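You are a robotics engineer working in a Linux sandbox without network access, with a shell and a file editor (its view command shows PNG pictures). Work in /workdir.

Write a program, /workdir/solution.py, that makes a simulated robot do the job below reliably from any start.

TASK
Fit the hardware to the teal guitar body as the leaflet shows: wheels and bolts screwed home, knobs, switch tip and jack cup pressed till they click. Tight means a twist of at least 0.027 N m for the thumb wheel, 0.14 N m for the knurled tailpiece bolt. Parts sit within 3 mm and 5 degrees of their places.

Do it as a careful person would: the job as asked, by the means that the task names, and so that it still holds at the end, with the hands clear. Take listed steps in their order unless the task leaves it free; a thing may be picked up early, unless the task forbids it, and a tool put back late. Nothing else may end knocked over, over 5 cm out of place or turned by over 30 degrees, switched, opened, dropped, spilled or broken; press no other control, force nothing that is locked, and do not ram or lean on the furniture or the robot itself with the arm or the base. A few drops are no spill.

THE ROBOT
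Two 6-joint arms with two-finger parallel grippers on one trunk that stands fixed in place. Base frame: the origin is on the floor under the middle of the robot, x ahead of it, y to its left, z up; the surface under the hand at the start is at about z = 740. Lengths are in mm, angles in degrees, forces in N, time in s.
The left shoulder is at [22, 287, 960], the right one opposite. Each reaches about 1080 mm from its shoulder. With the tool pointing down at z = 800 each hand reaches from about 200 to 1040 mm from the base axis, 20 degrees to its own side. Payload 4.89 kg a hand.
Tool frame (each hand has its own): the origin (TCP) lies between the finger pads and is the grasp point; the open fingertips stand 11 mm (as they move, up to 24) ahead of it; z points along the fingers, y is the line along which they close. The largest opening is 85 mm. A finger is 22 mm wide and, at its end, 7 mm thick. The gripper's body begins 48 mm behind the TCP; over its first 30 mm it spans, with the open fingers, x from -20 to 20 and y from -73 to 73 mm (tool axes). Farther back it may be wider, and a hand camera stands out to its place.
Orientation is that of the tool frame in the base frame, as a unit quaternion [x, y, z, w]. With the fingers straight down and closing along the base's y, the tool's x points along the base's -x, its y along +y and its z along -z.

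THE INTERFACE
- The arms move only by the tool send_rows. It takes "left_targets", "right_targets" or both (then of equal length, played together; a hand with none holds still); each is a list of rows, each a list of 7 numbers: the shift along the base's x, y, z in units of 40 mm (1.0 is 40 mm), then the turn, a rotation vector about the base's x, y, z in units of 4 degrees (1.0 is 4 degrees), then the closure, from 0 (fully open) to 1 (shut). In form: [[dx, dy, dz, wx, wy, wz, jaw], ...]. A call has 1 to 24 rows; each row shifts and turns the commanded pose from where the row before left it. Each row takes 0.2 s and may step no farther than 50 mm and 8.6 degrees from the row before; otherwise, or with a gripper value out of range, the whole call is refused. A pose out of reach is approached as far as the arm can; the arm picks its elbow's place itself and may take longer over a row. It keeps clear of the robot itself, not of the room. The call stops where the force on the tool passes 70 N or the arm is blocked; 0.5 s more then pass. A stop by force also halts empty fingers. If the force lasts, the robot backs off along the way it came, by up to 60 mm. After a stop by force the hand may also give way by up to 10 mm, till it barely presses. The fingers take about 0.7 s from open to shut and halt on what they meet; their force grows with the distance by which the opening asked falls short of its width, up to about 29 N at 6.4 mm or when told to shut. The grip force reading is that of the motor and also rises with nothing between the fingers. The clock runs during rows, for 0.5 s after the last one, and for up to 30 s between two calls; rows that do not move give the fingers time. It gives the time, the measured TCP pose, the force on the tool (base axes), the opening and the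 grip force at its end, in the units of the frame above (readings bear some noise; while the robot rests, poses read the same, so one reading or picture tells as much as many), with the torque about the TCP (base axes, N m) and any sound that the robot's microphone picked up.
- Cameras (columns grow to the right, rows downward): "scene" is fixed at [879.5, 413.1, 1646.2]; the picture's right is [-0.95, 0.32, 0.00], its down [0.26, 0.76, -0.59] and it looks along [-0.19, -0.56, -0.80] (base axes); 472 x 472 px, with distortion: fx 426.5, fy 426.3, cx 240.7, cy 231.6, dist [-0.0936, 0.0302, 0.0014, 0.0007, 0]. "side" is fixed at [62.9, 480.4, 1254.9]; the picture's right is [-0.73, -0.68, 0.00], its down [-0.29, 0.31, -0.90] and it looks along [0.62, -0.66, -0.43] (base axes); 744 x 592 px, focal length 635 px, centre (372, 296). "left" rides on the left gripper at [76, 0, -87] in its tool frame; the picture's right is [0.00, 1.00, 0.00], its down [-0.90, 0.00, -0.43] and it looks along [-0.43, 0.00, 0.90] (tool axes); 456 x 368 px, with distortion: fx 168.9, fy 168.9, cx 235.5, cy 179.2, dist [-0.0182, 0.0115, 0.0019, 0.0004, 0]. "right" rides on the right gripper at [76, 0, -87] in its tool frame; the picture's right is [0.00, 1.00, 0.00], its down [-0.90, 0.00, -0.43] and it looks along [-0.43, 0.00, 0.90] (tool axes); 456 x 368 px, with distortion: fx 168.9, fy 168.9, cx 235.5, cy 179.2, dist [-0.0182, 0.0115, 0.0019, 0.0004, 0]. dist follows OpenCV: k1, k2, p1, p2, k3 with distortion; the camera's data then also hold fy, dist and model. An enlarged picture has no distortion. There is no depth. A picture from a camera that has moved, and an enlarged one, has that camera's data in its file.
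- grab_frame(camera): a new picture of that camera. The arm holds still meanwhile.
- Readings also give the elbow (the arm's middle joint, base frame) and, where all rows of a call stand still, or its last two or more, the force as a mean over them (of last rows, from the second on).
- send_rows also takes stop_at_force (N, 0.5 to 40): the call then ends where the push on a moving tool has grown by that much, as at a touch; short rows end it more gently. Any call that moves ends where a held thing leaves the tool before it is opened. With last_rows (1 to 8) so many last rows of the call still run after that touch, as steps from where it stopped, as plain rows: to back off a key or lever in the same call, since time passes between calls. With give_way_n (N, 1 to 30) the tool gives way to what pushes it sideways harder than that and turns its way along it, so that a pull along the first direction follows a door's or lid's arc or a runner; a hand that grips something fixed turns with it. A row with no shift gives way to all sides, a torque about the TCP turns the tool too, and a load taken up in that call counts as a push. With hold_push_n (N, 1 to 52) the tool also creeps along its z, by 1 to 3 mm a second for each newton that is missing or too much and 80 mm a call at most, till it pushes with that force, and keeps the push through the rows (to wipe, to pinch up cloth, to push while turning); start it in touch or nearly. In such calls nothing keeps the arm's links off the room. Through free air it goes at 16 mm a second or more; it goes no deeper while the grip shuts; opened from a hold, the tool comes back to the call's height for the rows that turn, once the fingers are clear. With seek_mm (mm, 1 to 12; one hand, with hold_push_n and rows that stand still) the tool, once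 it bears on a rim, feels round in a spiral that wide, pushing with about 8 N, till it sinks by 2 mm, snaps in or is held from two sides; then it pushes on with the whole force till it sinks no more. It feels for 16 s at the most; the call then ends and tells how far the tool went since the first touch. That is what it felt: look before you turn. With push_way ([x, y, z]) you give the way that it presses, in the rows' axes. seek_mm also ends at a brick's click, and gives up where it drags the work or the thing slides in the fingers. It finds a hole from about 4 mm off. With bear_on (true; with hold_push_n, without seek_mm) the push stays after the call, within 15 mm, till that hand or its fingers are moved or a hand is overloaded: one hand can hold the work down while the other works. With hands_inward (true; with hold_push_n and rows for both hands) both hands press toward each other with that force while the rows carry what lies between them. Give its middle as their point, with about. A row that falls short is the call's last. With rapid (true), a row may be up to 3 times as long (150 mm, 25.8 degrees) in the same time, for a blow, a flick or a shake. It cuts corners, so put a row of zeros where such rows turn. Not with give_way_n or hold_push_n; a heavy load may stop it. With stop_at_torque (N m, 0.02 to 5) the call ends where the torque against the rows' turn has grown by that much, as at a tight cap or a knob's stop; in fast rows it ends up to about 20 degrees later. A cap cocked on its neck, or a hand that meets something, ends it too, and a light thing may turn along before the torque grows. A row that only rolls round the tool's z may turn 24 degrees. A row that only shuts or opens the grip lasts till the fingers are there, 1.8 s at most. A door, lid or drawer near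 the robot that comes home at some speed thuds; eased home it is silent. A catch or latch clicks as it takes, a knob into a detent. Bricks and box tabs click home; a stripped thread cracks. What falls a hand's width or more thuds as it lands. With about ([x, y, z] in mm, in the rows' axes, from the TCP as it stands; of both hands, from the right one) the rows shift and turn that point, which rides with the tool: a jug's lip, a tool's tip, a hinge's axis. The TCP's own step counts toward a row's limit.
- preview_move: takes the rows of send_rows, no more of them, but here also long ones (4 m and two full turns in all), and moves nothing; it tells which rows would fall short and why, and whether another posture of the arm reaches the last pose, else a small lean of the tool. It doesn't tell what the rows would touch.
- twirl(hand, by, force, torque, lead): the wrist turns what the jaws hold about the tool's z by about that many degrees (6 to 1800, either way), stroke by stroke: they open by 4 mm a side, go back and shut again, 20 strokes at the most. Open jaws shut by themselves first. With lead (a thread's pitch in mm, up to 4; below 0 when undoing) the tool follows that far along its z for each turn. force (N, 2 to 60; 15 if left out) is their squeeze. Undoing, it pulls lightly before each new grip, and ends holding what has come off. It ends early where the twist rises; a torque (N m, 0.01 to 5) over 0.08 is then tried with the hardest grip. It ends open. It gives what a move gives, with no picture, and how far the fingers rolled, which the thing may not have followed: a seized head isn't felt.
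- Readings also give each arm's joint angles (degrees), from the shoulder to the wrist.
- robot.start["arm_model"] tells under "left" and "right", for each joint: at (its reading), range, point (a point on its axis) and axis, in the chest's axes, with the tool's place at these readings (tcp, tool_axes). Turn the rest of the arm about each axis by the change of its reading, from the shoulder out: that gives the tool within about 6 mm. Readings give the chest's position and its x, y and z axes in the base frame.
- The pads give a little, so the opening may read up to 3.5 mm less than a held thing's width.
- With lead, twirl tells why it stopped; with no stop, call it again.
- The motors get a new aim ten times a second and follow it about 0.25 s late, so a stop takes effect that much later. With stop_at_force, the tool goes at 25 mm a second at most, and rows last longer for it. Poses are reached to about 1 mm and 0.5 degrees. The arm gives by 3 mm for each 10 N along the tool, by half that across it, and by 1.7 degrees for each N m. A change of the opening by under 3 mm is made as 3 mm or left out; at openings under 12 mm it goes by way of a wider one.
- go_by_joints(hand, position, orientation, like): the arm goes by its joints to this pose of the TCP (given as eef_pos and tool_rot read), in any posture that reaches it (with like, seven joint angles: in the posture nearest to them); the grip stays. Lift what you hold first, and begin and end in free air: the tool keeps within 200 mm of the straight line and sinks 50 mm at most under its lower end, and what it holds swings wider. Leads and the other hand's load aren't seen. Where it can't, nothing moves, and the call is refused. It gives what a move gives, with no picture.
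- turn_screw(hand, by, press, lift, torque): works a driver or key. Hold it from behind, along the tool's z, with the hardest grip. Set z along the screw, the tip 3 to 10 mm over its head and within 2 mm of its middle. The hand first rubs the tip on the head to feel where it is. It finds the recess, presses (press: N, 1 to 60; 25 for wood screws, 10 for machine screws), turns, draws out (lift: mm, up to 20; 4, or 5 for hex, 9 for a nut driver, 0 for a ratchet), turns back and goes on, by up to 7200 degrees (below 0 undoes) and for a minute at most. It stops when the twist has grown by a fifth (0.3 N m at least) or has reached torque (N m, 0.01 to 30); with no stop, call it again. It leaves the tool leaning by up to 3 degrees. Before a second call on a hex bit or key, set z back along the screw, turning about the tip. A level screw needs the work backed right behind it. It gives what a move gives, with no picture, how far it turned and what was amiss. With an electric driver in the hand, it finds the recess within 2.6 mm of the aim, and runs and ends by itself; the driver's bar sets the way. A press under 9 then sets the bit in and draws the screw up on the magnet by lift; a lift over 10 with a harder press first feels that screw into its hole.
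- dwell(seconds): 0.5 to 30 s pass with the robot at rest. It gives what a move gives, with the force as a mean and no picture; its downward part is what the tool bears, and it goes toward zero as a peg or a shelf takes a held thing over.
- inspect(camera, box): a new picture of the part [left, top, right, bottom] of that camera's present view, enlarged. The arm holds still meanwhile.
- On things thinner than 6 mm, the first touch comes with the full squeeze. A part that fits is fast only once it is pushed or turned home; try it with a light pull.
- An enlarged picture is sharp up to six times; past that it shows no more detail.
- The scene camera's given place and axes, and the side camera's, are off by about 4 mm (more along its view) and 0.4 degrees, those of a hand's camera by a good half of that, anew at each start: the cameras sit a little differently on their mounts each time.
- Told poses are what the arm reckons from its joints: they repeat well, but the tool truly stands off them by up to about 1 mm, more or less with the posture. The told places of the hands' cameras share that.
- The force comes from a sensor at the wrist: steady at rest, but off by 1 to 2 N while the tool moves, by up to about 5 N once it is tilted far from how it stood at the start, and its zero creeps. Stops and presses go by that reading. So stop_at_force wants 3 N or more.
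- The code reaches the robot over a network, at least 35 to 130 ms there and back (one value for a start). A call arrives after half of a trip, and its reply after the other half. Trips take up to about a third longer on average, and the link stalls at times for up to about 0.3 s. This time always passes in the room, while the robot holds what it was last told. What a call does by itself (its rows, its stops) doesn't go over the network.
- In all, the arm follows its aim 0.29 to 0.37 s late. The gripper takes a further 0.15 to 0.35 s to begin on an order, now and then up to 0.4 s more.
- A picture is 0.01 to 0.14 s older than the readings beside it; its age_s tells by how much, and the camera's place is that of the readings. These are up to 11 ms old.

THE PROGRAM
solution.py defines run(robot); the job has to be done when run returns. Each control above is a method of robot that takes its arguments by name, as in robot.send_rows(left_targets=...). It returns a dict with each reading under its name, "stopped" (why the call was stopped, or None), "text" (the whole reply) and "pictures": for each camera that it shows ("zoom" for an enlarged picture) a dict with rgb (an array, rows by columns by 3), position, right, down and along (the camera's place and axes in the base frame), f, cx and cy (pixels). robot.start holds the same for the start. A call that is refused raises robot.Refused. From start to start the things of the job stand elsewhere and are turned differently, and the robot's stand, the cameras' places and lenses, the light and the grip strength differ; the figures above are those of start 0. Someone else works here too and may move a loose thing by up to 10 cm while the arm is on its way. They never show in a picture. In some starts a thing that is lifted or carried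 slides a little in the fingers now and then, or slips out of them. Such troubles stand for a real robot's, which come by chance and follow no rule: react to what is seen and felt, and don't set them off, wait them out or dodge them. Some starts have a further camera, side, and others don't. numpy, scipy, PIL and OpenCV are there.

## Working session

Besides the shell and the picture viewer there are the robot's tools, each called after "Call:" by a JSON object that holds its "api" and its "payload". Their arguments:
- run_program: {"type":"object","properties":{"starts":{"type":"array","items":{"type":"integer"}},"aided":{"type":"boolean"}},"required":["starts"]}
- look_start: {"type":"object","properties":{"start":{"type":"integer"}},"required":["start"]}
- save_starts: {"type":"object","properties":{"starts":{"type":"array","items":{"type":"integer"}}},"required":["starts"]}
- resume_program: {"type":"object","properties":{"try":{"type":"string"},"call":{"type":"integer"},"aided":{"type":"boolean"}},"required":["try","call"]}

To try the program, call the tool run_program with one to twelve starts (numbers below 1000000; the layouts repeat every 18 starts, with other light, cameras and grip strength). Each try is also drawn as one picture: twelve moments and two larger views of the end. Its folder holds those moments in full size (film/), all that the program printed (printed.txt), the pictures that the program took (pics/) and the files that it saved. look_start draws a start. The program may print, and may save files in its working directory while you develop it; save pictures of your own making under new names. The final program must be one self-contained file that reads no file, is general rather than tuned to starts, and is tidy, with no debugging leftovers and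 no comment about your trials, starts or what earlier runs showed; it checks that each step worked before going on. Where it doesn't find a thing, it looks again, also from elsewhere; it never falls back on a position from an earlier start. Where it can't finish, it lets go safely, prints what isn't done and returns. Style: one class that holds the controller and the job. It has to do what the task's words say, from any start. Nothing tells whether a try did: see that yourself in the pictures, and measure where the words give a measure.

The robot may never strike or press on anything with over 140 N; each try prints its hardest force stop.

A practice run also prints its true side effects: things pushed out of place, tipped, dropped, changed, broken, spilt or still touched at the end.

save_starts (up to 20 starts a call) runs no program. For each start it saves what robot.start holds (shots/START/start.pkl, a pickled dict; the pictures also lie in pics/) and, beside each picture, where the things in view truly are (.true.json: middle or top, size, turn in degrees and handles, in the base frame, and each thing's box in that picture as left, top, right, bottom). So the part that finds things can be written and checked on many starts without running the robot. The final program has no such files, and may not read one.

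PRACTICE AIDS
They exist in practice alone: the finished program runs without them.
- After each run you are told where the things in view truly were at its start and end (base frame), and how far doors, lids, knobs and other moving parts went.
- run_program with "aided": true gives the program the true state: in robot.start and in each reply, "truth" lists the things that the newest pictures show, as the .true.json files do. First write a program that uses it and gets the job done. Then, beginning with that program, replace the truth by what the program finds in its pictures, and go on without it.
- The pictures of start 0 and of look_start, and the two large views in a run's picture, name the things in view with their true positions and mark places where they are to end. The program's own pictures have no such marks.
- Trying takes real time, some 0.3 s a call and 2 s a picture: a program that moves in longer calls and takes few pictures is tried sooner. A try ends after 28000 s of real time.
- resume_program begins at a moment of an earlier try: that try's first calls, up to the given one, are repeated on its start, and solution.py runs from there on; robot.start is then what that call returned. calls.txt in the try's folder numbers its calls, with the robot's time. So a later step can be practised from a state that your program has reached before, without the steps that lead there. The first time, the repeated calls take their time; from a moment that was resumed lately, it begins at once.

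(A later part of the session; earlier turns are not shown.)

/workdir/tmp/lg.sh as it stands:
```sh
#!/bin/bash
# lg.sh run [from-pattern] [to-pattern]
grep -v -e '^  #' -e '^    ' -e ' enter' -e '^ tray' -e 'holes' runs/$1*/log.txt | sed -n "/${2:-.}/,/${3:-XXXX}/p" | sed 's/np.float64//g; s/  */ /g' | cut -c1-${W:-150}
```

```bash
cd /workdir; cat src/60_job.py; cat src/38_grasps.py
```

```text
    # ---- the steps

    def lower(self, model, feel):
        """Lowers the held part onto its site; where it stops on the rim, feel has it feel for its way."""
        hand = self.hand
        depth = self.pose(hand)[2, 3] - self.foot() + model.release - 1.5
        self.sink(depth, 1.5, 4)
        self.debug("foot", model.name, self.foot())
        if model.release + 2.5 < self.foot() < model.entry - 1.5:
            self.sink(depth, 1.5, 8)
            self.debug("foot again", model.name, self.foot())
        elif feel and model.release + 2.5 < self.foot() < model.entry + 2.5:
            self.follow(hand, [], still=3, hold_push_n=6, seek_mm=3, push_way=[0, 0, -1])
            self.aim[hand] = self.pose(hand)
            self.debug("felt", model.name, self.foot())
        if not self.still_held():
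            raise Trouble("it slipped out of the fingers")
        if self.foot() > model.release + 2.5:
            return False
        if model.push:
            self.sink(depth + model.seat - model.release - 0.3 * model.push, 1.5, model.push)
            self.debug("pushed", self.foot(), self.clicked)
        return True

    def put_on(self, model, at, feature):
        """Brings a part to its site and lets it go there."""
        if not self.held:
            self.fetch(model, self.body @ frame((*at, 0)))
        self.clicked = False
        for feel in (False, True, True):
            self.bring(self.body @ frame((*at, 0)), feature)
            if self.lower(model, feel):
                part = self.held
                self.let_go()
                self.lose(part)
                return
        self.set_aside()
        raise Trouble("it does not go onto its site")

    def upright_over(self, point, width, opening, yaws=YAWS):
        """A hand and its upright pose with the fingertips at a point."""
        terrain = self.terrain()
        yaws = sorted(yaws, key=lambda yaw: abs(yaw - tool_angles(self.aim[self.hand])[0]))
        for hand, yaw in itertools.product(sorted(HANDS, key=lambda hand: hand != self.hand), yaws):
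            tool = tool_pose(point + UP * fingertip(width), yaw)
            if self.works_at(hand, terrain, tool, width, opening):
                return hand, tool
        raise Trouble("its site is out of reach")

    def on_site(self, model, at):
        """Looks at a site from above, in doubt from a second side too; gives the pose of the part on it, or None."""
        site, opening = self.body @ frame((*at, 0)), model.width + 6
        top = model.release if model.pitch or model.clicks else model.seat
        poses = [raised(site, height) for height in np.arange(model.seat, top + 5, 2.0)]
        for turn in (0, 60):
            yaws = [yaw for yaw in YAWS if abs(yaw - tool_angles(self.aim[self.hand])[0]) >= turn]
            hand, tool = self.upright_over(apply(site, UP * 52), opening, opening, yaws)
            self.travel(hand, tool, opening)
            view = self.look(hand, apply(raised(site, model.seat), model.points), 10, self.relief())
            pose, score = locate([view], model, poses, 5, (1, 1, 3, 0, 0, 1 * model.long))
            offset = (inv(site) @ pose)[:3, 3]
            self.debug("on site", model.name, offset, turn_between(site, pose)[2], score, view=view, fits=[(model, pose)])
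            if score > model.clear and norm(offset[:2]) < model.slack and model.seat - 3 < offset[2] < top + 3:
                return pose
            if score < model.clear - 0.2:
                break
        return None

    def tighten(self, model, idle):
        """Rolls the gripping fingers on in small steps; tells whether the part then bore its twist."""
        most = 0
        for _ in range(10):
            self.follow(self.hand, rolls(self.aim[self.hand], 3), still=2)
            most = max(most, self.state[self.hand + "_torque"][2] - idle)
            if most > model.twist + 0.07:
                break
        self.debug("tighten", most)
        return most > model.twist + 0.025

    def screw(self, model, pose):
        """Screws a part home in half turns. The open fingers go back above it, clear of its neighbours."""
        point = np.array([*pose[:2, 3], self.body[2, 3] + model.seat + model.hold - 5.2])
        hand, tool = self.upright_over(point, model.width, model.width + 5, [90 + wrap(heading(self.body[:3, 0]), 90)])
        self.travel(hand, raised(tool, 20), model.width + 5)
        for _ in range(int(2 * (model.release - model.seat) / model.pitch) + 6):
            if self.sink(tool[2, 3], 5, 4) and self.pose(hand)[2, 3] > tool[2, 3] + 2.5:
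                raise Trouble("the fingers met something")
            if abs(self.set_jaws(0) - model.width) > 3:
                raise Trouble("the fingers did not close on it")
            idle = self.state[hand + "_torque"][2]
            tight = self.follow(hand, rolls(self.aim[hand], 180), stop_at_torque=0.09) and self.tighten(model, idle)
            self.set_jaws(model.width + 5)
            above = raised(self.aim[hand], 13)
            if tight:
                self.move(hand, above)
                return
            self.follow(hand, [above, above] + rolls(above, tool_angles(above)[0] - tool_angles(tool)[0]))
            self.move(hand, raised(tool, 13), still=1)
        raise Trouble("it does not get tight")

    def press(self, model, pose):
        """Presses a part with the shut fingers, ever harder, till it clicks."""
        hand, tool = self.upright_over(apply(pose, UP * (model.height + 8)), 0, 0)
        self.set_jaws(0)
        self.travel(hand, tool, 0)
        home = self.body[2, 3] + model.seat + model.height + fingertip(0)
        for force in (18, 28, 38):
            self.sink(home - 0.3 * force - 3, 1.5, force)
            self.debug("press", force, self.pose(hand)[2, 3] - home, self.clicked)
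            if self.clicked:
                return
        if self.pose(hand)[2, 3] > home + 1:
            raise Trouble("it does not click home")

    def fit(self, model, at, feature, again):
        """One step of the leaflet. When it is tried again, the part may be on its site already."""
        self.clicked, pose = False, None
        if again and not self.held:
            pose = self.on_site(model, at)
            unbolted = self.fitted and self.fitted[-1][1] is TAILPIECE
            if pose is None and unbolted and self.on_site(TAILPIECE, (0, 0)) is None:
                self.last_seen = apply(self.body, self.fitted.pop()[0])
                raise Trouble("the tailpiece has shifted")
        if pose is None:
            self.put_on(model, at, feature)
            pose = self.on_site(model, at)
        if pose is None:
            raise Trouble("it is not on its site")
        if model.pitch:
            self.screw(model, pose)
        if model.clicks and not self.clicked:
            self.press(model, pose)
        if model.pitch or model.clicks:
            pose = self.on_site(model, at)
            if pose is None or pose[2, 3] > self.body[2, 3] + model.seat + 2.5:
                raise Trouble("it is not home")
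        self.fitted.append(((*at, model.seat), model))
        self.last_seen, self.doubtful, self.failed = None, [], []

    def get_clear(self):
        """Gets the hand away from the work after something has failed."""
        if self.held and not self.still_held():
            self.held.pose = self.pose(self.hand)
            self.lose(self.held)
        if not self.held and self.closure[self.hand] == 1:
            self.set_jaws(self.state[self.hand + "_width"] + 6)
        if self.pose(self.hand)[2, 3] < self.body[2, 3] + 120:
            self.rise(40)

    def recover(self, attempt):
        """Prepares another attempt at a step."""
        self.get_clear()
        self.find_body()
        if self.held and attempt > 1:
            self.set_aside()

    # ---- the job

    def get_ready(self):
        """Finds the body, the bounds and the parts, and calibrates the hands' cameras."""
        if self.body is None:
            self.glimpse_body()
        self.find_body()
        self.mat = raised(self.body, MAT_HEIGHT - BODY_HEIGHT)
        self.find_bounds()
        for hand in HANDS[::-1]:
            if hand not in self.calibrated:
                self.calibrate(hand)
        self.survey(LOOKOUTS)
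        if self.tray is None:
            self.loose = []
            self.survey(MORE_LOOKOUTS + LOOKOUTS)
        self.ready = True

    def work(self):
        """Takes the steps in their order, each with several attempts."""
        attempt = failures = 0
        while len(self.fitted) < len(STEPS):
            try:
                if not self.ready:
                    self.get_ready()
                    attempt = 0
                self.debug("=== step", STEPS[len(self.fitted)][0].name, attempt)
                if attempt:
                    self.recover(attempt)
                self.fit(*STEPS[len(self.fitted)], again=attempt > 0)
                attempt = 0
            except (Trouble, self.robot.Refused) as trouble:
                self.debug("TROUBLE", str(trouble))
                attempt, failures = attempt + 1, failures + 1
                if attempt == ATTEMPTS or failures == 4 * ATTEMPTS:
                    raise

    def let_go_safely(self):
        """Puts down what is still held: on a spare place, or else on whatever is under it."""
        with suppress(Trouble, self.robot.Refused):
            self.get_clear()
            if self.held:
                self.set_aside()
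        if self.held:
            self.sink(TABLE, 3, 3)
            self.let_go()

    def run(self):
        try:
            self.work()
        except (Trouble, self.robot.Refused) as trouble:
            left = [model.name for model, _, _ in STEPS[len(self.fitted):]]
            print(f"Stopped at the {left[0]}: {trouble}. Not done: {', '.join(left)}.")
            if self.hand:
                self.let_go_safely()
        for hand in sorted(HANDS, key=lambda hand: hand != self.hand):
            with suppress(Trouble, self.robot.Refused):
                self.park(hand)


# ---------------------------------------------------------------- grasps

YAWS = np.arange(-150, 151, 15)


def long_holds(part):
    """The holds of a long part, across the two sides that stand most nearly upright."""
    model, level = part.model, np.degrees(np.arctan2(-part.pose[2, 1], part.pose[2, 2]))
    roll = 90 * round(level / 90)
    width, tall = (model.height, model.width) if roll % 180 else (model.width, model.height)
    top = tall - model.height + model.hold
    variants = [(skew, 0, 0) for skew in range(-45, 46, 15)] + [(0, shift, 0) for shift in (-31, -16, 16, 31)]
    if model is PICKUP:
        variants += [(0, 0, twist) for twist in (-20, -10, 10, 20)]
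    if abs(level - roll) > 10:
        variants += [(0, shift, (level - roll) * share) for shift in (0, -20, 20) for share in (0.5, 1)]
    for flip, (skew, shift, twist) in itertools.product((0, 180), variants):
        middle = part.pose @ frame(UP * model.height / 2, (roll + twist, 0, 0))
        for floor in [0.68 * top] if roll else model.floors:
            base = middle @ upright((shift, 0, top - tall / 2), flip + skew)
            yield base, width, top - floor, abs(skew + twist), abs(shift)


def holds(part):
    """Where a part can be held: (frame at the top of the hold, width, depth, skew, shift along the fingers' width)."""
    model, slope = part.model, lean(part.pose)
    if model.long:
        return list(long_holds(part))
    top, downhill = apply(part.pose, UP * model.hold), heading(part.pose[:3, 2])
    if 10 < slope <= 45:
        uphill = upright(top, downhill) @ frame(turn=(0, slope, 0)) @ frame((-3, 0, 0))
        return [(uphill @ upright((0, 0, 0), flip), model.width, model.hold - floor, 0, 0)
                for flip in (0, 180) for floor in model.floors]
    yaws = (downhill, downhill + 180) if 10 < slope < 170 else YAWS
    if 45 < slope < 135:
        return [(upright(top, yaw) @ frame((shift, 0, 0)), model.width, model.width / 2 - 1, 0, abs(shift))
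                for yaw in yaws for shift in (0, -4, 4, -8, 8)]
    return [(upright(top if slope < 90 else apply(part.pose, UP * floor), yaw), model.width, model.hold - floor, 0, 0)
            for yaw in yaws for floor in model.floors]


def grasps(part):
    """Tool poses that take a part, each with a cost. A tilted finger holds it with its lower corner."""
    holdings = holds(part)
    deepest = max(depth for _, _, depth, _, _ in holdings)
    for base, width, depth, skew, shift in holdings:
        span = width / np.cos(np.radians(skew)) + 22 * np.tan(np.radians(skew))
        shallow = depth < 1
        for tilt in [0] if shallow else range(-20, 21, 5) if shift and not part.model.long else range(-45, 56, 5):
            sine, cosine = abs(np.sin(np.radians(tilt))), np.cos(np.radians(tilt))
            edge = min(11, 0.5 * depth / max(sine, 1e-3))
            offset = np.sign(tilt) * (11 - edge), 0, (depth - edge * sine) / cosine - fingertip(width)
            tool = base @ tool_pose((0, 0, 0), 0, tilt) @ frame(offset)
            yaw = wrap(heading(tool[:3, 1]) - 90)
            cost = 0.6 * (180 - lean(tool)) + 0.06 * abs(yaw) + 3 * skew + 1.5 * shift + 10 * (depth < deepest)
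            yield SimpleNamespace(tool=tool, width=width, span=span, shallow=shallow, awry=skew or shift, cost=cost)


def site_goals(model, site):
    """The poses in which a part may be let go on its site."""
    return [site @ upright(UP * model.release, yaw) for yaw in range(0, 360, 180 if model.long else 15)]


def alike(one, other, turn=15):
    """Whether two poses are much the same, but for a half turn about z."""
    cosines = abs(np.diag(one[:3, :3].T @ other[:3, :3]))
    return norm((one - other)[:3, 3]) < 10 and cosines.min() > np.cos(np.radians(turn))


def release_opening(part, goal):
    """The opening that frees a part in this pose; one that is left on its edge needs room to fall flat."""
    room = 2 * part.model.width * abs(np.sin(np.radians(lean(goal)))) if play(part.model, goal) == FREE_PLAY else 0
    return min(part.width + 6 + room, 85)
```

```bash
cd /workdir; cat src/45_survey.py; cat src/35_finding.py
```

```text
    # ---- surveying

    def overlook(self, point, distance, yaws=(0, -45, 45, -90, 90)):
        """Brings a hand's camera over a point."""
        sides = {"left": 250, "right": -350}
        hands = sorted(HANDS, key=lambda hand: abs(point[1] - sides[hand]) - 150 * (hand == self.hand))
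        for tilt, yaw, hand in itertools.product((0, -10, -20, -30), yaws, [self.hand] if self.held else hands):
            pose = self.viewpoint(point, distance, yaw, tilt, 7)
            if self.reaches(hand, pose) and self.route(hand, pose):
                self.travel(hand, pose, None if self.held else 85)
                return
        raise Trouble("there is no place to look from")

    def top_view(self, point, half):
        """A sharp view of a square round a point, joined from four enlarged pictures."""
        tiles = [apply(frame(point), grid((0, x), (0, y), [0])) for x in (-half, half) for y in (-half, half)]
        return mosaic([self.look(self.hand, tile, 6) for tile in tiles], point, half)

    def glimpse_body(self):
        """Finds the body roughly with any camera, with the arms moved aside if they hide it."""
        pictures = self.robot.start["pictures"]
        for _ in range(2):
            pose, score = max((rough_body(make_view(picture, camera_pose(picture))) for picture in pictures.values()),
                              key=lambda fit: fit[1])
            self.debug("glimpse", pose[:2, 3], heading(pose[:3, 0]), score)
            if score > 0.5:
                self.body = pose
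                return
            for hand in HANDS:
                self.park(hand)
            pictures = {camera: self.robot.grab_frame(camera=camera)["pictures"][camera] for camera in pictures}
        raise Trouble("the body is not to be seen")

    def find_body(self):
        """Measures the body's pose from above."""
        model = assembly(STUDS + self.fitted, BODY_MARKS)
        for yaws in ((0, 20, -20), (40, 0), (-40, 0)):
            middle = apply(self.body, BODY_MIDDLE)
            self.overlook(middle, 400, yaws)
            view = self.look(self.hand, middle, 240)
            rough, cover = rough_body(view)
            poses = [swivelled(rough, BODY_MIDDLE, yaw) for yaw in range(-4, 5)]
            pose, score = locate([view], model, poses, 16, (8, 8, 3, 0, 0, 2))
            self.debug("body", (pose - self.body)[:3, 3], heading(pose[:3, 0]), cover, score, view=view)
            if cover > 0.4:
                self.body = upright((*pose[:2, 3], TABLE + BODY_HEIGHT), heading(pose[:3, 0]))
                if score > 0.5:
                    return
        raise Trouble("the body is not to be seen")

    def find_bounds(self):
        """Finds the leaflet and the table's end, to keep clear of them."""
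        middle = apply(self.body, BODY_MIDDLE)
        for yaws in ((0, 20, -20), (30, 0), (-30, 0)):
            self.overlook(middle, 400, yaws)
            self.set_jaws(0)
            view = self.look(self.hand, middle, 2000)
            (leaflet, score), (end, clarity) = find_leaflet(view, middle[0] + 170), find_table_end(view, middle)
            self.debug("bounds", leaflet[:2, 3], heading(leaflet[:3, 0]), score, end, clarity, view=view)
            if min(score, clarity) > 0.4:
                self.leaflet, self.table_end = leaflet, end
                self.bounds = np.maximum(self.terrain(), TABLE + TRAY_HEIGHT) + PICKUP.height
                return
        raise Trouble("the leaflet or the table's end is not to be seen")

    def find_tray(self, view, point):
        """Looks for the tray, and tells its two ends apart by the parts on it."""
        poses = [upright((*point[:2], TABLE + TRAY_HEIGHT), yaw) for yaw in range(0, 180, 3)]
        pose, score = locate([view], TRAY, poses, 110, (5, 5, 2, 0, 0, 3))
        ends = [upright((*pose[:2, 3], TABLE + TRAY_HEIGHT), heading(pose[:3, 0]) + turn) for turn in (0, 180)]
        self.debug("tray", pose[:2, 3], heading(pose[:3, 0]), score)
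        if score > 0.55 and self.tray is not None:
            self.tray = min(ends, key=lambda end: norm(turn_between(self.tray, end)))
        elif score > 0.55:
            seated = [sum(locate([view], model, [end @ seat], 3, play(model, seat), 1)[1] > 0.6
                          for model, seat in TRAY_SEATS) for end in ends]
            self.tray = ends[np.argmax(seated)] if max(seated) > 1 else None

    def missing(self, model):
        """How many parts of a kind are neither fitted nor known to lie somewhere."""
        known = [part.model for part in self.loose] + [other for _, other in self.fitted]
        return model.count - sum(other is model for other in known)

    def is_new(self, part):
        return self.missing(part.model) and not any(overlap(part, other) for other in self.loose)

    def enter(self, part):
        if self.is_new(part):
            self.loose.append(part)
            self.debug("enter", part.model.name, middle_of(part.model, part.pose), lean(part.pose), part.score)

    def rest_place(self, view, pixel, height):
        """The spot under a point that shows at a pixel, at some height over the face that it rests on."""
        for corners in self.faces():
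            point = on_plane(view, pixel, corners[0, 2] + height)
            if cv2.pointPolygonTest(corners[:, :2].astype(np.float32), tuple(point[:2]), False) > 0:
                return point - UP * height
        return on_plane(view, pixel, TABLE + height) - UP * height

    def likenesses(self, view):
        """For each missing kind of part, how far each pixel may belong to one: no wood, no teal and no known thing."""
        tone, light = tones(view)
        foreign = np.clip((abs(tone - 1.05) - 0.25) / 0.2, 0, 1) * ~teal(view.lab)
        foreign = cv2.morphologyEx(foreign, cv2.MORPH_CLOSE, np.ones((5, 5)))
        for pose, model in self.standing() + [(self.leaflet, LEAFLET)]:
            known = cv2.dilate(silhouette(view, model, pose), np.ones((3, 3)))
            foreign *= 1 - known
            if model is PICKUP and known.any():
                cream = np.percentile(view.lab[known > 0], 60, axis=0)
                odd = known * ~teal(view.lab) * (norm(view.lab - cream, axis=2) > 16)
                on_top = cv2.morphologyEx(odd, cv2.MORPH_OPEN, np.ones((13, 13))) > 0
                foreign[on_top] = light[on_top] = 1
        return [(model, foreign if model is BLACK_KNOB else foreign * np.clip((light - 0.4) / 0.15, 0, 1))
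                for model in HARDWARE if self.missing(model)]

    def spots(self, view, likeness, model, tilt):
        """Places, yaws and scores at which a part may rest at a tilt."""
        height = middle_of(model, resting(model, tilt, 0))[2]
        found = [(self.rest_place(view, pixel, height), yaw, score)
                 for pixel, yaw, score in blobs(view, likeness, model, tilt, model.count + 2)]
        return [spot for spot in found if spot[0][1] > self.table_end]

    def trials(self, view, likeness, model):
        """Groups of poses worth fitting for a part, each as (poses, radius, handicap)."""
        for rank, tilt in enumerate(model.rests[:1] if model.long else model.rests):
            turns = range(-8, 9, 4) if model.long else (-20, 0, 20, 160, 180, 200) if tilt % 180 else [0]
            for spot, yaw, _ in self.spots(view, likeness, model, tilt):
                yield [shifted(resting(model, tilt, yaw + turn), spot) for turn in turns], 7, 0.15 * rank
        for poses in LEANING_WHEELS if model is WHEEL and self.tray is not None else ():
            yield [self.tray @ pose for pose in poses], 2, -0.1

    def candidates(self, view):
        """Missing parts that a view from above seems to show, scored by their edges and their colour."""
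        for model, likeness in self.likenesses(view):
            for poses, radius, handicap in self.trials(view, likeness, model):
                pose, score = locate([view], model, poses, radius, play(model, poses[0]), 2)
                mask, shown = silhouette(view, model, pose), in_sight(view, apply(pose, model.points)).mean()
                if score > 0.45 and shown > 0.9 and colour_fits(view, model, mask):
                    score += (stencil(mask) * likeness).sum() - handicap
                    yield SimpleNamespace(model=model, pose=pose, score=score)

    def look_down(self, place):
        """A view from above on a place. The tray is looked for in it, if it is unknown or has moved."""
        point = np.array([*place[:2], TABLE])
        self.overlook(point, 420)
        view = self.top_view(point, 205)
        self.debug("survey", point, view=view)
        if self.tray is None or is_gone(view, TRAY, self.tray):
            self.find_tray(view, point)
        return view

    def enter_seated(self, view):
        """Enters the parts that a view shows on their seats in the tray."""
        for model, seat in TRAY_SEATS if self.tray is not None else ():
            pose, score = locate([view], model, [self.tray @ seat], 3, play(model, seat), 2)
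            if score > 0.6 and norm((pose - self.tray @ seat)[:2, 3]) < 3:
                self.enter(SimpleNamespace(model=model, pose=pose, score=score + 1))

    def survey(self, places):
        """Looks down on some places and enters the parts that show there.

        Of the unsure ones the long parts go first, as a piece of one may look like a small part.
        """
        views = []
        for place in places:
            with suppress(Trouble):
                views.append(self.look_down(apply(self.body, (*place, 0))))
        for view in views:
            self.enter_seated(view)
        for least, bonus in ((SURE, 0), (1.05, 1)):
            parts = [part for view in views for part in self.candidates(view) if part.score > least]
            for part in sorted(parts, key=lambda part: -part.score - bonus * part.model.long):
                self.enter(part)

    def suspects(self, view):
        """Missing parts that a view from above may show in any attitude, each with its other likely poses."""
        terrain = self.relief()
        for model, likeness in self.likenesses(view):
            spots = [spot for tilt in model.rests for spot in self.spots(view, likeness, model, tilt)]
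            spots.sort(key=lambda spot: -spot[2])
            spots = [spot for k, spot in enumerate(spots) if all(norm(spot[0] - other[0]) > 12 for other in spots[:k])]
            for spot, yaw, _ in spots[:3]:
                poses = [shifted(pose, spot) for pose in attitudes(model, yaw)]
                poses += [on_top for pose in poses if 4 < ((on_top := settled(terrain, model, pose)) - pose)[2, 3] < 50]
                fits = []
                for others in filter(None, (scan(view, model, poses, radius, 30, 1) for radius in (9, 3))):
                    pose, score = locate([view], model, others[:8], 1, FREE_PLAY, 6)
                    if score > 0.35 and colour_fits(view, model, mask := silhouette(view, model, pose)):
                        score += (stencil(mask) * likeness).sum()
                        fits.append(SimpleNamespace(model=model, pose=pose, others=others, score=score))
                yield from sorted(fits, key=lambda fit: fit.score)[-1:]

    def side_views(self, point, margin):
        """Two close views of a point, from sides that lie well apart."""
        views, terrain = [], self.relief()
        for tilt, yaw in itertools.product((0, -15, 15, 30), (-60, 60, 0, -120, 120, -90, 90, -30, 30)):
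            pose = self.viewpoint(point, 215, yaw, tilt, 22)
            ray = unit(apply(pose, self.mount[self.hand][:3, 3]) - point)
            if (len(views) < 2 and all(ray @ unit(view.pose[:3, 3] - point) < 0.85 for view in views)
                    and self.reaches(self.hand, pose) and self.route(self.hand, pose)):
                self.travel(self.hand, pose, 85)
                views.append(self.look(self.hand, point, margin, terrain))
        if not views:
            raise Trouble("there is no place to look from")
        return views

    def examine(self, part, top):
        """Finds from close by how a suspected part lies and adds to its score, or zeroes that if it is none."""
        model = part.model
        views = self.side_views(middle_of(model, part.pose), model.radius + model.height / 2 + 18)
        part.pose, score = fit_fallen(top, views, model, [part.pose] + part.others)
        least = all_round(views, model, part.pose)
        self.debug("examine", model.name, middle_of(model, part.pose), lean(part.pose), least, score, part.score, views=views, fits=[(model, part.pose)])
        part.score = (part.score + least) * (score > model.clear and least > 0.25)

    def doubts(self, part):
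        """How often such a part was doubted at this place."""
        return sum(other.model is part.model and overlap(part, other) for other in self.doubtful)

    def search(self, place):
        """Looks down on a place for the parts that have gone missing, however they lie."""
        view = self.look_down(place)
        self.loose = [part for part in self.loose if not is_gone(view, part.model, part.pose)]
        self.enter_seated(view)
        for part in sorted(self.suspects(view), key=lambda part: -part.score):
            if part.score > 0.75 and self.doubts(part) < 2 and self.is_new(part):
                self.examine(part, view)
                if part.score > 1.7:
                    self.enter(part)
                else:
                    self.doubtful.append(part)

    def find(self, model, site):
        """A loose part of a kind; those that are missing are looked for, first where one was last seen."""
        places = [apply(self.body, (*at, 0)) for at in LOOKOUTS + MORE_LOOKOUTS]
        if self.last_seen is not None:
            places = sorted(places + [self.last_seen], key=lambda place: norm((place - self.last_seen)[:2]))
        while places and self.missing(model):
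            with suppress(Trouble):
                self.search(places.pop(0))
        for part in sorted(self.doubtful, key=lambda part: -part.score):
            if part.model is model and part.score > SURE and not any(other.model is model for other in self.loose):
                self.enter(part)
        parts = [part for part in self.loose if part.model is model]
        if not parts:
            self.loose, self.doubtful = [part for part in self.loose if part.score > SURE], []
            raise Trouble("it is nowhere to be seen")
        return min(parts, key=lambda part: norm((part.pose - site)[:2, 3]))


# ---------------------------------------------------------------- finding things

CELL, SURE = 4, 1.35
FREE_PLAY = (3, 3, 2, 6, 6, 6)


def teal(lab):
    return (lab[..., 1] < -9) & (abs(lab[..., 2]) < -1.2 * lab[..., 1])


def plan_view(view, image, height):
    """The image laid out on the map at a height, in cells of CELL mm; zero where the view shows nothing."""
    places = grid(*(MAP_CORNER[k] + np.arange(0, MAP_SIZE[1 - k], CELL) for k in (0, 1)), [height])
    shows = in_sight(view, places)
    columns = MAP_SIZE[1] // CELL
    return sample(image.astype(np.float32), project(view, places).reshape(-1, columns, 2)) * shows.reshape(-1, columns)


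def match_patches(plan, patches, height, yaws):
    """Pose and score at which weighted outlines, given as (corners, weight), best cover a plan view."""
    half = int(max(norm(corners, axis=1).max() for corners, _ in patches) / CELL) + 1
    fits = []
    for yaw in yaws:
        pattern = np.zeros((2 * half + 1, 2 * half + 1), np.float32)
        for corners, weight in patches:
            corners = np.dot(corners, upright((0, 0, 0), yaw)[:2, :2].T) / CELL + half
            cv2.fillPoly(pattern, [np.round(corners * 16).astype(np.int32)], weight, shift=4)
        cover = cv2.filter2D(plan, -1, pattern / abs(pattern).sum(), borderType=cv2.BORDER_CONSTANT)
        _, score, _, at = cv2.minMaxLoc(cover)
        fits.append((upright((*(MAP_CORNER + np.multiply(at, CELL)), height), yaw), score))
    return max(fits, key=lambda fit: fit[1])


def rough_body(view):
    """Pose of the body from its colour and outline, and how well they match."""
    corners = np.array(BODY_OUTLINE, float)
    middle = corners.mean(axis=0)
    plan = plan_view(view, teal(view.lab) * 2 - 1, TABLE + BODY_HEIGHT)
    patches = [((corners - middle) * 1.2, -1), (corners - middle, 1)]
    pose, score = match_patches(plan, patches, TABLE + BODY_HEIGHT, range(0, 360, 4))
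    return pose @ frame((*-middle, 0)), score


def mosaic(views, point, half, cell=0.6):
    """Joins pictures taken from one place into a view straight down on a square round a point."""
    pose = frame(views[0].pose[:3, 3], (180, 0, 0))
    local, size = apply(inv(pose), point), int(2 * half / cell)
    picture = {"f": local[2] / cell, "cx": size / 2 - local[0] / cell, "cy": size / 2 - local[1] / cell,
               "rgb": np.zeros((size, size, 3), np.uint8)}
    places = on_plane(make_view(picture, pose), grid(np.arange(size), np.arange(size)), point[2]).reshape(size, size, 3)
    total, weights = 0, 0
    for view in views:
        pixels = project(view, places)
        weight = np.clip(np.minimum(pixels, view.size - 1 - pixels).min(axis=-1, keepdims=True), 0.01, 30)
        total, weights = total + weight * sample(view.rgb, pixels), weights + weight
    picture["rgb"] = np.round(total / weights).astype(np.uint8)
    return make_view(picture, pose, views[0].screens)


def woodness(yellow):
    """From 1 where a picture's yellowness is the table's to -1 where it is grey or white."""
    return np.clip(5 * (yellow / np.percentile(yellow, 87) - 0.57), -1, 1)


def find_leaflet(view, beyond):
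    """Pose of the leaflet, which stands beyond some x, and how well it matches."""
    paper = -woodness(view.lab[..., 2] / (view.lab[..., 0] + 16))
    paper[(paper > 0) & (view.lab[..., 0] < 0.7 * np.percentile(view.lab[..., 0], 70))] = 0
    patches = [(box(12, 208, 13), 1), (box(12, 210, -13), -1)]
    patches += [(box(12, 18, 13, side * y), weight) for side in (-1, 1) for y, weight in ((192, 3), (236, -3))]
    plan = plan_view(view, paper, TABLE)
    plan[:, :int((beyond - MAP_CORNER[0]) / CELL)] = 0
    return match_patches(plan, patches, TABLE, range(-40, 41, 2))


def find_table_end(view, middle):
    """The y at which the table ends to the right of a point, and how clear that edge is."""
    column, row = ((middle[:2] - MAP_CORNER) / CELL).astype(int)
    profile = plan_view(view, woodness(view.lab[..., 2]), TABLE)[:row, column - 35:column + 45].mean(axis=1)
    steps = np.convolve(profile, np.repeat([0.1, -0.1], 5), "valid")
    return MAP_CORNER[1] + CELL * (steps.argmax() + 4.5), steps.max()


def tones(view):
    """Yellowness and lightness of each pixel, as shares of the wood's."""
    tone = view.lab[..., 2] / (view.lab[..., 0] + 16)
    wood = tone > min(0.2, np.percentile(tone, 98))
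    return tone / np.median(tone[wood]), view.lab[..., 0] / np.median(view.lab[..., 0][wood])


def silhouette(view, model, pose):
    """Mask of the pixels that a thing covers."""
    mask = np.zeros(view.size[::-1], np.uint8)
    for core, profile in model.solids:
        points = apply(pose, np.vstack([ring(core, radius, height, 3)[0] for radius, height, _ in profile]))
        cv2.fillConvexPoly(mask, cv2.convexHull(np.round(project(view, points)).astype(np.int32)), 1)
    return mask


def stencil(mask):
    """Weights that compare a silhouette with a band round it."""
    band = cv2.dilate(mask, np.ones((13, 13))) - cv2.dilate(mask, np.ones((3, 3)))
    return (mask / max(mask.sum(), 1) - band / max(band.sum(), 1)).astype(np.float32)


def resting(model, tilt, yaw, slope=0):
    """Pose of a part that touches a level face, with its middle over the origin. A long part tilts about its length."""
    turn = (tilt, 0, 0) if model.long else (0, tilt, 0)
    pose = upright((0, 0, 0), yaw) @ frame(turn=(0, slope, 0)) @ frame(turn=turn) @ frame(-UP * model.height / 2)
    return raised(pose, -apply(pose, model.points)[:, 2].min())


def attitudes(model, yaw):
    """Poses that cover the ways in which a fallen part can lie; a long one lies along about this yaw."""
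    if model.long:
        return [resting(model, tilt, yaw + turn, slope)
                for tilt in range(0, 360, 18) for slope in range(-45, 46, 15) for turn in (-6, 0, 6)]
    tilts = {*model.rests, *range(0, 91 if model.height < 6 else 181, 15)}
    return [resting(model, tilt, yaw) for tilt in sorted(tilts) for yaw in (range(0, 360, 20) if tilt % 180 else [0])]


def settled(terrain, model, pose):
    """The pose, raised or lowered till the part touches the terrain."""
    return raised(pose, -clearance(terrain, apply(pose, model.points)))


def blobs(view, likeness, model, tilt, count):
    """Pixels, yaws and scores at which a resting part's silhouette best covers the pixels that are like it."""
    below = frame((*view.pose[:2, 3], TABLE))
    half = int(view.focal * (max(model.radius, model.height) + 10) / (view.pose[2, 3] - TABLE))
    patch = SimpleNamespace(**{**vars(view), "centre": np.array([half, half]), "size": np.array([2 * half + 1] * 2)})
    yaws = range(0, 180, 10) if model.long or tilt % 180 else [0]
    scores = np.array([cv2.filter2D(likeness, -1, stencil(silhouette(patch, model, below @ resting(model, tilt, yaw))))
                       for yaw in yaws])
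    best, found = scores.max(axis=0), []
    while len(found) < count and best.max() > 0.3:
        row, column = np.unravel_index(best.argmax(), best.shape)
        found.append(((column, row), yaws[scores[:, row, column].argmax()], best.max()))
        cv2.circle(best, (int(column), int(row)), half // 2, 0, -1)
    return found


def colour_fits(view, model, mask):
    """Whether what a mask covers is orange just if the part is. The bridge, with its brass saddles, may be either."""
    hues = (tones(view)[0] + view.lab[..., 1] / 5)[cv2.erode(mask, np.ones((3, 3))) > 0]
    return len(hues) > 0 and (model is BRIDGE or (np.percentile(hues, 85) > 2.5) == (model is ORANGE_KNOB))


def overlap(one, other):
    """Whether the middle of either part lies within the other."""
    return any((planes @ inv(a.pose) @ b.pose @ (0, 0, b.model.height / 2, 1)).max() < 4
               for a, b in ((one, other), (other, one)) for planes in a.model.hulls)


def play(model, pose):
    """How far a loose part's pose is left free in a fit."""
    if min(abs(lean(pose) - tilt) for tilt in (0, *model.rests)) > 0.01:
        return FREE_PLAY
    return 3, 3, 0.7, 0, 0, 5 * (model.long or 1 < lean(pose) < 179)


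def is_gone(view, model, pose):
    """Whether a view that should show a thing does not."""
    return (in_sight(view, apply(pose, model.points)).all()
            and locate([view], model, [pose], 4, (3, 3, 1, 0, 0, 2), 2)[1] < 0.3)


def fit_rests(views, model, pose):
    """For each way in which a part can rest near a pose, the pose that fits the views best."""
    terrain, spot = grown(views[0].terrain, -5), middle_of(model, pose)
    for tilt in model.rests:
        yaws = range(0, 360, 20) if tilt % 180 else [0]
        if model.long:
            yaws = [heading(pose[:3, 0]) + end + turn for end in (0, 180) for turn in (-6, -3, 0, 3, 6)]
        poses = [settled(terrain, model, shifted(resting(model, tilt, yaw), spot)) for yaw in yaws]
        yield locate(views, model, poses, 12, play(model, poses[0]))[0]


def likeliest(views, model, poses):
    """Of the poses in which a part neither sinks in nor floats, the one with the most edges that show, and its support.

    A part is likelier to rest than to lean, above all where there is nothing to lean on.
    """
    low, high = (grown(views[0].terrain, margin) for margin in (-5, 3))

    def evidence(pose):
        points = apply(pose, model.points)
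        if clearance(low, points) < -3 or clearance(high, points) > 6:
            return -np.inf
        level = ground(high, points).max() - ground(low, points).min() < 1
        odds = 1 if play(model, pose) != FREE_PLAY else 0.6 if level else 0.87
        return (edge_scores(views, model, pose) - 0.3).sum() * (odds + 0.05 * (lean(pose) < 45))

    best = max(poses, key=evidence)
    return best, support(views, model, best) * (evidence(best) > 0)


def fit_fallen(top, views, model, poses):
    """Pose and support of a part in close views, given poses that fit the view from above at some height."""
    low, high = (grown(views[0].terrain, margin) for margin in (-5, 3))
    rays = [middle_of(model, pose) - top.pose[:3, 3] for pose in poses]
    free = [shifted(pose, ray / ray[2] * height) for pose, ray in zip(poses, rays) for height in range(-48, 49, 3)]
    free = [pose for pose in free
            if clearance(low, points := apply(pose, model.points)) > -4 and clearance(high, points) < 4]
    fits = [refine([top, *views], model, pose, FREE_PLAY)
            for view in views for pose in scan(view, model, free, 3, 6, 1)]
    fits += [pose @ frame(UP * model.height, (180, 0, 0)) for pose in fits]
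    fits = [refine(views, model, pose, FREE_PLAY, (4, 3, 2, 2)) for pose in fits]
    best = likeliest(views, model, fits + poses[:1])[0]
    return likeliest(views, model, [best, *fit_rests(views, model, best)])
```

```bash
cd /workdir; W=170 tmp/lg.sh 038_start244 | tail -80
```

```text
 === step switch ring 0 call 684
 plan right [0. 0. 0.] [681.51 145.01 784.67] 49.0 True 0.0
[0] sight switch ring [0.61 0.06 0.24] 0.0 0.94
 DROPPED switch ring [693. 104.5 847.6]
 TROUBLE dropped on purpose
 === step switch ring 1 call 692
[1] body [ 0.03 -0.72 -0.08] 0.18 0.66 0.79
[2] on site switch ring [0.48 0.43 3.02] 0.0 0.09
[3] survey [693. 104.5 740. ]
[5] examine switch ring [681.61 173.79 756.99] 0.0 0.78 0.84 1.84
 plan right [-45. 0. 0.] [681.61 173.79 779.59] 49.0 True 0.0
[6] sight switch ring [ 0.62 -0.49 0.37] 0.0 0.88
 plan right [45. 0. -0.] [682.23 173.3 779.96] 49.0 True 0.0
[7] sight switch ring [-0.12 -0.15 0.18] 0.0 0.86
 plan right [45. 0. -0.] [682.11 173.15 780.15] 49.0 True 0.0
[8] sight switch ring [-0.02 -0. 0.01] 0.0 0.86
 plan right [45. 0. -0.] [682.09 173.14 780.15] 49.0 True 0.0
[9] sight switch ring [ 0.01 -0. -0.01] 0.0 0.86
 TROUBLE it does not lie still
 === step switch ring 2 call 716
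[10] body [-0.18 0.37 -0.01] 0.17 0.66 0.8
[11] on site switch ring [ 0.7 -0.07 3.12] 0.0 0.1
[12] survey [682.11 173.14 740. ]
[14] examine switch ring [681.68 173.73 757.2 ] 0.0 0.81 0.86 1.83
 plan right [60. 0. 0.] [681.68 173.73 779.8 ] 49.0 True 0.0
[15] sight switch ring [ 0.53 -0.6 0.14] 0.0 0.86
 TROUBLE the fingers did not close on it
 === step switch ring 3 call 742
[16] body [ 0.2 -0.06 -0.07] 0.17 0.66 0.8
[17] on site switch ring [0.66 0.09 2.98] 0.0 0.09
[18] survey [682.22 173.13 740. ]
[19] survey [739.11 145.44 740. ]
[20] survey [559.23 104.92 740. ]
[22] examine switch ring [355.07 123.33 752.83] 149.56 0.0 0.0 1.04
[23] survey [608.44 375.06 740. ]
[25] examine switch ring [678.03 507.77 756.7 ] 77.52 0.0 0.49 1.05
[26] survey [909.23 105.94 740. ]
[27] survey [908.44 375.94 740. ]
[28] survey [ 580.05 -175.02 740. ]
[29] survey [ 860.05 -174.2 740. ]
[30] survey [ 590.84 -444.99 740. ]
[31] survey [ 900.84 -444.09 740. ]
[33] examine switch ring [ 702.77 -342.96 787.27] 135.54 0.0 0.0 0.85
[35] examine switch ring [ 712.12 -315.9 788.01] 119.06 0.06 0.0 0.8
[36] survey [ 750.98 -494.52 740. ]
[38] examine switch ring [ 649.91 -297.58 798.23] 134.78 0.0 0.0 1.21
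[40] examine switch ring [ 622.63 -319.98 796.4 ] 153.94 0.0 0.0 0.86
 TROUBLE it is nowhere to be seen
 === step switch ring 4 call 829
[41] body [ 0.04 0.02 -0.21] 0.19 0.66 0.8
[42] on site switch ring [0.66 0.11 3.06] 0.0 0.09
[43] survey [682.22 173.13 740. ]
[45] examine switch ring [859.22 43.84 754.93] 153.45 0.05 0.0 1.11
[47] examine switch ring [872.66 13.47 757.44] 68.9 0.0 0.38 1.07
[48] survey [739.08 145.47 740. ]
[49] survey [559.21 104.88 740. ]
[51] examine switch ring [349.91 131.82 752.97] 136.53 0.0 0.0 1.07
[52] survey [608.32 375.04 740. ]
[54] examine switch ring [678.27 511.17 755.73] 76.71 0.0 0.46 0.99
[55] survey [909.21 106.03 740. ]
[56] survey [908.32 376.03 740. ]
[57] survey [ 580.13 -175.05 740. ]
[58] survey [ 860.13 -174.13 740. ]
[59] survey [ 591.02 -445.02 740. ]
[60] survey [ 901.02 -444. 740. ]
[62] examine switch ring [ 713.14 -344.73 784.88] 135.75 0.05 0.0 0.87
[64] examine switch ring [ 711.71 -316.59 788.44] 120.03 0.05 0.0 0.85
[65] survey [ 751.18 -494.49 740. ]
[67] examine switch ring [ 647.8 -294.42 797.9 ] 149.52 0.0 0.0 1.26
[69] examine switch ring [ 620.76 -320.78 793.11] 153.37 0.0 0.0 0.86
 TROUBLE it is nowhere to be seen
```

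```bash
cd /workdir; python tmp/shots.py 038_start244 4 0.6 5 6 9 14 15 18; sed -n 700,745p runs/038_start244/calls.txt | cut -c1-220; cat src/25_models.py | sed -n 1,165p
```

```text
700 1165.9 s inspect
701 1165.9 s inspect
702 1166.0 s inspect
703 1166.0 s inspect
704 1170.9 s send_rows
705 1171.0 s inspect
706 1176.0 s send_rows
707 1176.0 s inspect
708 1181.5 s send_rows
709 1186.0 s send_rows
710 1186.1 s inspect
711 1190.3 s send_rows
712 1190.4 s inspect
713 1191.8 s send_rows
714 1191.9 s inspect
715 1193.2 s send_rows
716 1193.3 s inspect
717 1194.7 s send_rows
718 1198.1 s send_rows
719 1198.2 s inspect
720 1204.2 s send_rows
721 1204.3 s inspect
722 1207.6 s send_rows
723 1210.5 s send_rows
724 1210.6 s inspect
725 1210.6 s inspect
726 1210.7 s inspect
727 1210.7 s inspect
728 1214.9 s send_rows
729 1215.0 s inspect
730 1220.0 s send_rows
731 1220.0 s inspect
732 1225.2 s send_rows
733 1229.7 s send_rows
734 1229.8 s inspect
735 1231.0 s send_rows
736 1233.2 s send_rows
737 1234.1 s send_rows
738 1235.5 s send_rows
739 1236.4 s send_rows
740 1238.5 s send_rows
741 1239.9 s send_rows
742 1241.8 s send_rows
743 1243.1 s send_rows
744 1244.1 s send_rows
745 1247.6 s send_rows


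def placed(planes, pose):
    """Half spaces of a solid that stands at this pose."""
    normals = planes[:, :3] @ pose[:3, :3].T
    return np.c_[normals, planes[:, 3] - normals @ pose[:3, 3]]


def hardware(name, count, solids, marks=(), spacing=0.7, **facts):
    """Model of a part, with the facts that its handling needs."""
    model = shape(solids, marks, spacing)
    vars(model).update(name=name, count=count, long=False, rests=(0,), pitch=0, clicks=False, push=0, clear=0.45,
                       slack=4, steepest=63 if facts.get("long") else 56,
                       height=model.points[:, 2].max(), radius=norm(model.points[:, :2], axis=1).max())
    vars(model).update(facts)
    return model


def fingertip(opening):
    """How far the fingertips stand ahead of the TCP."""
    return np.interp(opening, (9, 25, 42, 64, 85), (24, 23.4, 21.7, 17.5, 10.5))


def grid(*axes):
    return np.stack(np.meshgrid(*axes), axis=-1).reshape(-1, len(axes))


@lru_cache(maxsize=256)
def hand_points(width, opening):
    """Points of a hand whose fingers close from an opening to a width, in the tool frame."""
    tip = fingertip(width)
    half = np.vstack([
        grid(np.linspace(-11, 11, 9), np.linspace(width / 2 + 0.5, opening / 2 + 7, 5), tip - np.r_[0, 4, 9, 16, 25]),
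        grid((-18, 0, 18), opening / 2 + np.r_[0, 8, 16], [tip - 33]),
        grid((-14, 0, 14), opening / 2 + np.r_[24, 34], [tip - 45]),
        grid((-25, 0, 25), (0, 25, 50), [-46]),
        grid((-14, 0, 14), (62, 71), [-59]),
        grid((-70, -40, 45), (0, 40), (-72, -140, -210)),
        grid((60, 85, 110), (0, 20), (-70, -100, -130))])
    return np.vstack([half, half * (1, -1, 1)])


def finger_hulls(opening):
    """Half spaces of the two fingers and the palm, in the tool frame."""
    tip = fingertip(opening)
    pads = [hull(box(11, 3.7, 0, side * (opening / 2 + 3.7)), [(0.1, tip - 38), (0.1, tip)]) for side in (-1, 1)]
    links = [hull(box(18, 12, 0, side * (opening / 2 + 13)), [(0.1, -60), (0.1, tip - 36)]) for side in (-1, 1)]
    return pads + links + [hull(box(20, 73), [(0.1, -80), (0.1, -48)])]


def assembly(things, marks=(), spacing=1.5):
    """One model of several upright things, each given as (place, model)."""
    return shape([(np.add(core, at[:2]), [(radius, height + at[2], crease) for radius, height, crease in profile])
                  for at, model in things for core, profile in model.solids], marks, spacing)


# ---------------------------------------------------------------- the job

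TABLE = 740.0

# rests: the tilts at which a loose part can lie, the likeliest first. The fingers close on its width
# between one of the floors and the height hold. Over its site, its foot is first guided at the height
# entry, is let go at the height release, after a push if it has one, and ends at the height seat.
# clear: how well a picture must bear out its edges. slack: how far off its site it may be seen.
# steepest: the largest tilt of the tool that sets it down. pitch and twist: its thread, and when that is tight.
PICKUP = hardware(
    "pickup", 2, [(box(38.5, 13.5), [(0.5, 0, 0), (3, 1, 0), (4, 3.5, 0), (4, 24.5, 0), (3, 27, 0), (0.5, 28, 0)])],
    [(dot(x), 2.6, 28.2) for x in np.arange(-25, 26, 10)], 1.5,
    long=True, rests=(0, 90, 180), width=35, floors=[4, 15], hold=25, entry=0, release=-11.5, seat=-17, clear=0.7)
WHEEL = hardware(
    "thumb wheel", 2, [(dot(), [(9.9, 0, 1), (9.9, 4.5, 0), (9.5, 5, 1)])], [(dot(), 2.3, 5)],
    rests=(0, 90), width=20, floors=[0.8], hold=4.5, entry=21, release=7, seat=3.4, pitch=0.7, twist=0.027)
BRIDGE = hardware(
    "bridge", 1, [(bar(37.5), [(6.5, 0, 1), (6.5, 9.3, 1)]), (box(30, 2), [(0.3, 9.3, 0), (0.3, 13, 1)])],
    [(dot(x), 2.5, 9.3) for x in (-37, 37)], 1.0,
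    long=True, rests=(0, 90, 140), width=13, floors=[1.5], hold=9, entry=21, release=8.5, seat=8.4)
TAILPIECE = hardware(
    "tailpiece", 1, [(bar(42), [(9, 0, 1), (9, 13, 1)])], [(dot(x), 4.5, 13) for x in (-41, 41)], 1.0,
    long=True, rests=(0, 90), width=18, floors=[2], hold=12, entry=0, release=0, seat=0, slack=2.5)
BOLT = hardware(
    "tailpiece bolt", 2,
    [(dot(), [(3.95, 0, 1), (3.95, 22.8, 0)]), (dot(), [(9.95, 22.8, 1), (9.95, 30, 0), (9.2, 31, 1)])],
    rests=(75, 180), width=20, floors=[23.8], hold=30, entry=13, release=-1, seat=-9.7, pitch=1.25, twist=0.14)
ORANGE_KNOB, BLACK_KNOB = (hardware(
    colour + " knob", 2,
    [(dot(), [(12.5, 0, 1), (12.5, 1.5, 0)]), (dot(), [(11.8, 1.5, 0), (11.4, 14.5, 0), (10.5, 16, 1)])],
    [(dot(), 3.1, 0)],
    rests=(0, 94, 180), width=23.5, floors=[4], hold=14, entry=14, release=8.5, seat=3.5, clicks=True)
    for colour in ("orange", "black"))
RING = hardware(
    "switch ring", 1, [(dot(), [(17.5, 0, 1), (17.5, 2, 1)])], [(dot(), 6.3, 2)],
    width=35, floors=[-2, 1.2], hold=2, entry=7, release=4.5, seat=0)
TIP = hardware(
    "switch tip", 1, [(dot(), [(4.85, 0, 1), (6, 10.5, 0), (6, 15.8, 1), (3.9, 18, 0)])], [(dot(), 1.9, 0)], 0.5,
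    rests=(84, 0), width=12, floors=[7], hold=14, entry=22, release=16.5, seat=10.5, clicks=True, push=20)
CUP = hardware(
    "jack cup", 1, [(dot(), [(9.15, 0, 1), (9.15, 15, 0)]), (dot(), [(14, 15, 1), (14, 17.4, 0), (13.45, 18, 1)])],
    [(dot(), 3.2, 22)],
    rests=(72, 180, 0), width=28, floors=[13], hold=17.5, entry=0, release=-10, seat=-15, clicks=True)
HARDWARE = [PICKUP, WHEEL, BRIDGE, TAILPIECE, BOLT, ORANGE_KNOB, BLACK_KNOB, RING, TIP, CUP]

# The body's frame lies on its top face, midway between the tailpiece holes; the neck is toward -y.
BODY_HEIGHT, BODY_MIDDLE = 45, (0, -98, 0)
BODY_OUTLINE = [(116, -320), (99, -322), (54, -294), (29, -297), (29, -218), (-29, -218), (-29, -297), (-36, -297),
                (-50, -269), (-117, -267), (-131, -235), (-110, -129), (-121, -98), (-156, -39), (-165, 10),
                (-150, 68), (-103, 105), (-25, 126), (62, 121), (119, 97), (148, 69), (164, 15), (149, -54),
                (122, -103), (114, -140), (143, -239), (144, -267)]
MAT_OUTLINE, MAT_HEIGHT = box(170, 230, 0, -100), 3
CAVITIES, POSTS, HOLES = [(0, -88), (0, -184)], [(-37, -46), (37, -46)], [(-41, 0), (41, 0)]
ORANGE_POTS, BLACK_POTS = [(-98, -66), (-125, -21)], [(-85, 12), (-112, 57)]
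SWITCH, JACK = (83, -246), (-45, 82)
BODY_FACES = [(box(42, 17, *at), -17) for at in CAVITIES] + [(BODY_OUTLINE, 0), (box(29, 39.5, 0, -257.5), -16)]
BODY_MARKS = ([(box(38.65, 13.65, *at), 4.35, 0) for at in CAVITIES] + [(dot(*at), 4.3, 0) for at in HOLES]
              + [(dot(*JACK), 9.5, 0)])

# Where a part can be set down for a new grip: on bare places of the top, or across its straight edges.
SPARE_PLACES = [(45, 62), (10, 72), (100, -10), (105, 45), (-20, -135), (-85, -215)]
LEDGES = [upright((*np.add(start, end) / 2, 0), heading(np.subtract(end, start)) + 90) @ frame((-12, 0, 0))
          for start, end in zip(BODY_OUTLINE, BODY_OUTLINE[1:]) if norm(np.subtract(end, start)) > 55]

# The features that mark the sites.
CAVITY = shape([], [(box(38.65, 13.65), 4.35, 0)], 1.0)
POST = shape([(dot(), [(2, 0, 1), (2, 20.1, 0), (1.1, 21, 1)])], spacing=0.4)
POST_PAIR = assembly([((x, 0, z), model) for x in (-37, 37) for model, z in ((POST, 0), (WHEEL, WHEEL.seat))],
                     spacing=0.6)
HOLE_PAIR = shape([], [(dot(*at), 4.3, 0) for at in HOLES], 0.5)
TAILPIECE_HOLE = shape([], [(dot(), 4.5, 13)], 0.5)
POT = shape([(hexagon(12), [(0, 0, 0), (0, 3, 1)]), (dot(), [(3, 3, 0), (3, 13.2, 1), (2.2, 14, 1)])], spacing=0.4)
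LEVER = shape([(dot(), [(6, 0, 1), (6, 6.15, 0), (5.15, 7, 1)]),
               (dot(), [(1.75, 7, 0), (1.75, 21.5, 0), (1.25, 22, 1)])], spacing=0.4)
JACK_HOLE = shape([], [(dot(), 9.5, 0)])
STUDS = [((*at, 0), model)
         for model, places in ((POST, POSTS), (POT, ORANGE_POTS + BLACK_POTS), (LEVER, [SWITCH])) for at in places]

# The leaflet's steps: the part, its place on the body and the feature that is seen there.
STEPS = [(model, at, feature) for model, places, feature in (
    (PICKUP, CAVITIES, CAVITY),
    (WHEEL, POSTS, POST),
    (BRIDGE, [(0, -46)], POST_PAIR),
    (TAILPIECE, [(0, 0)], HOLE_PAIR),
    (BOLT, HOLES, TAILPIECE_HOLE),
    (ORANGE_KNOB, ORANGE_POTS, POT),
    (BLACK_KNOB, BLACK_POTS, POT),
    (RING, [SWITCH], LEVER),
    (TIP, [SWITCH], LEVER),
    (CUP, [JACK], JACK_HOLE)) for at in places]

# The tray's frame lies in the middle of its top face. A wheel that is off its peg may lean on it.
TRAY_HEIGHT, TRAY_OUTLINE = 16, box(108, 50)
TRAY = shape([(TRAY_OUTLINE, [(0, -TRAY_HEIGHT, 1), (0, 0, 1)])], spacing=2)
PEGS = shape([(dot(*at), [(radius, 0, 1), (radius, height, 1)]) for at, radius, height in
              [((-80.5, 0), 8, 8), ((-80.5, 0), 6, 15), ((22.5, 25), 2, 10)]
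              + [((-32.5, y), radius, height) for y in (-25, 25) for radius, height in ((5, 8), (2, 16))]])
TRAY_SEATS = [(RING, frame((-80.5, 0, 8))), (TIP, frame((22.5, 25, 0))), (CUP, frame((22.5, -25, -8)))] + [
    (model, frame((x, y, z))) for model, x, z in ((WHEEL, -32.5, 8), (BOLT, 82.5, -13)) for y in (-25, 25)]
LEANING_WHEELS = [[upright((-32.5, y, 0), yaw) @ frame((12, 0, 4.5), (0, 26, 0)) for yaw in range(0, 360, 20)]
                  for y in (-25, 25)]

# The leaflet, with a margin; its frame lies in the middle of its foot, with x pointing to its back.
LEAFLET = shape([(box(100 - x / 2, 220, 92 + x / 2), [(0, 0, 1), (0, 1.73 * x + 25, 1)]) for x in range(0, 150, 10)],
                spacing=20)

# Where to look for the parts, in the body's frame: the first round, then farther afield.
LOOKOUTS = [(-120, -370), (190, -370), (30, 220), (-150, 180), (200, 180)]
MORE_LOOKOUTS = [(-130, -100), (150, -100), (-100, 450), (200, 450), (40, -420)]
```

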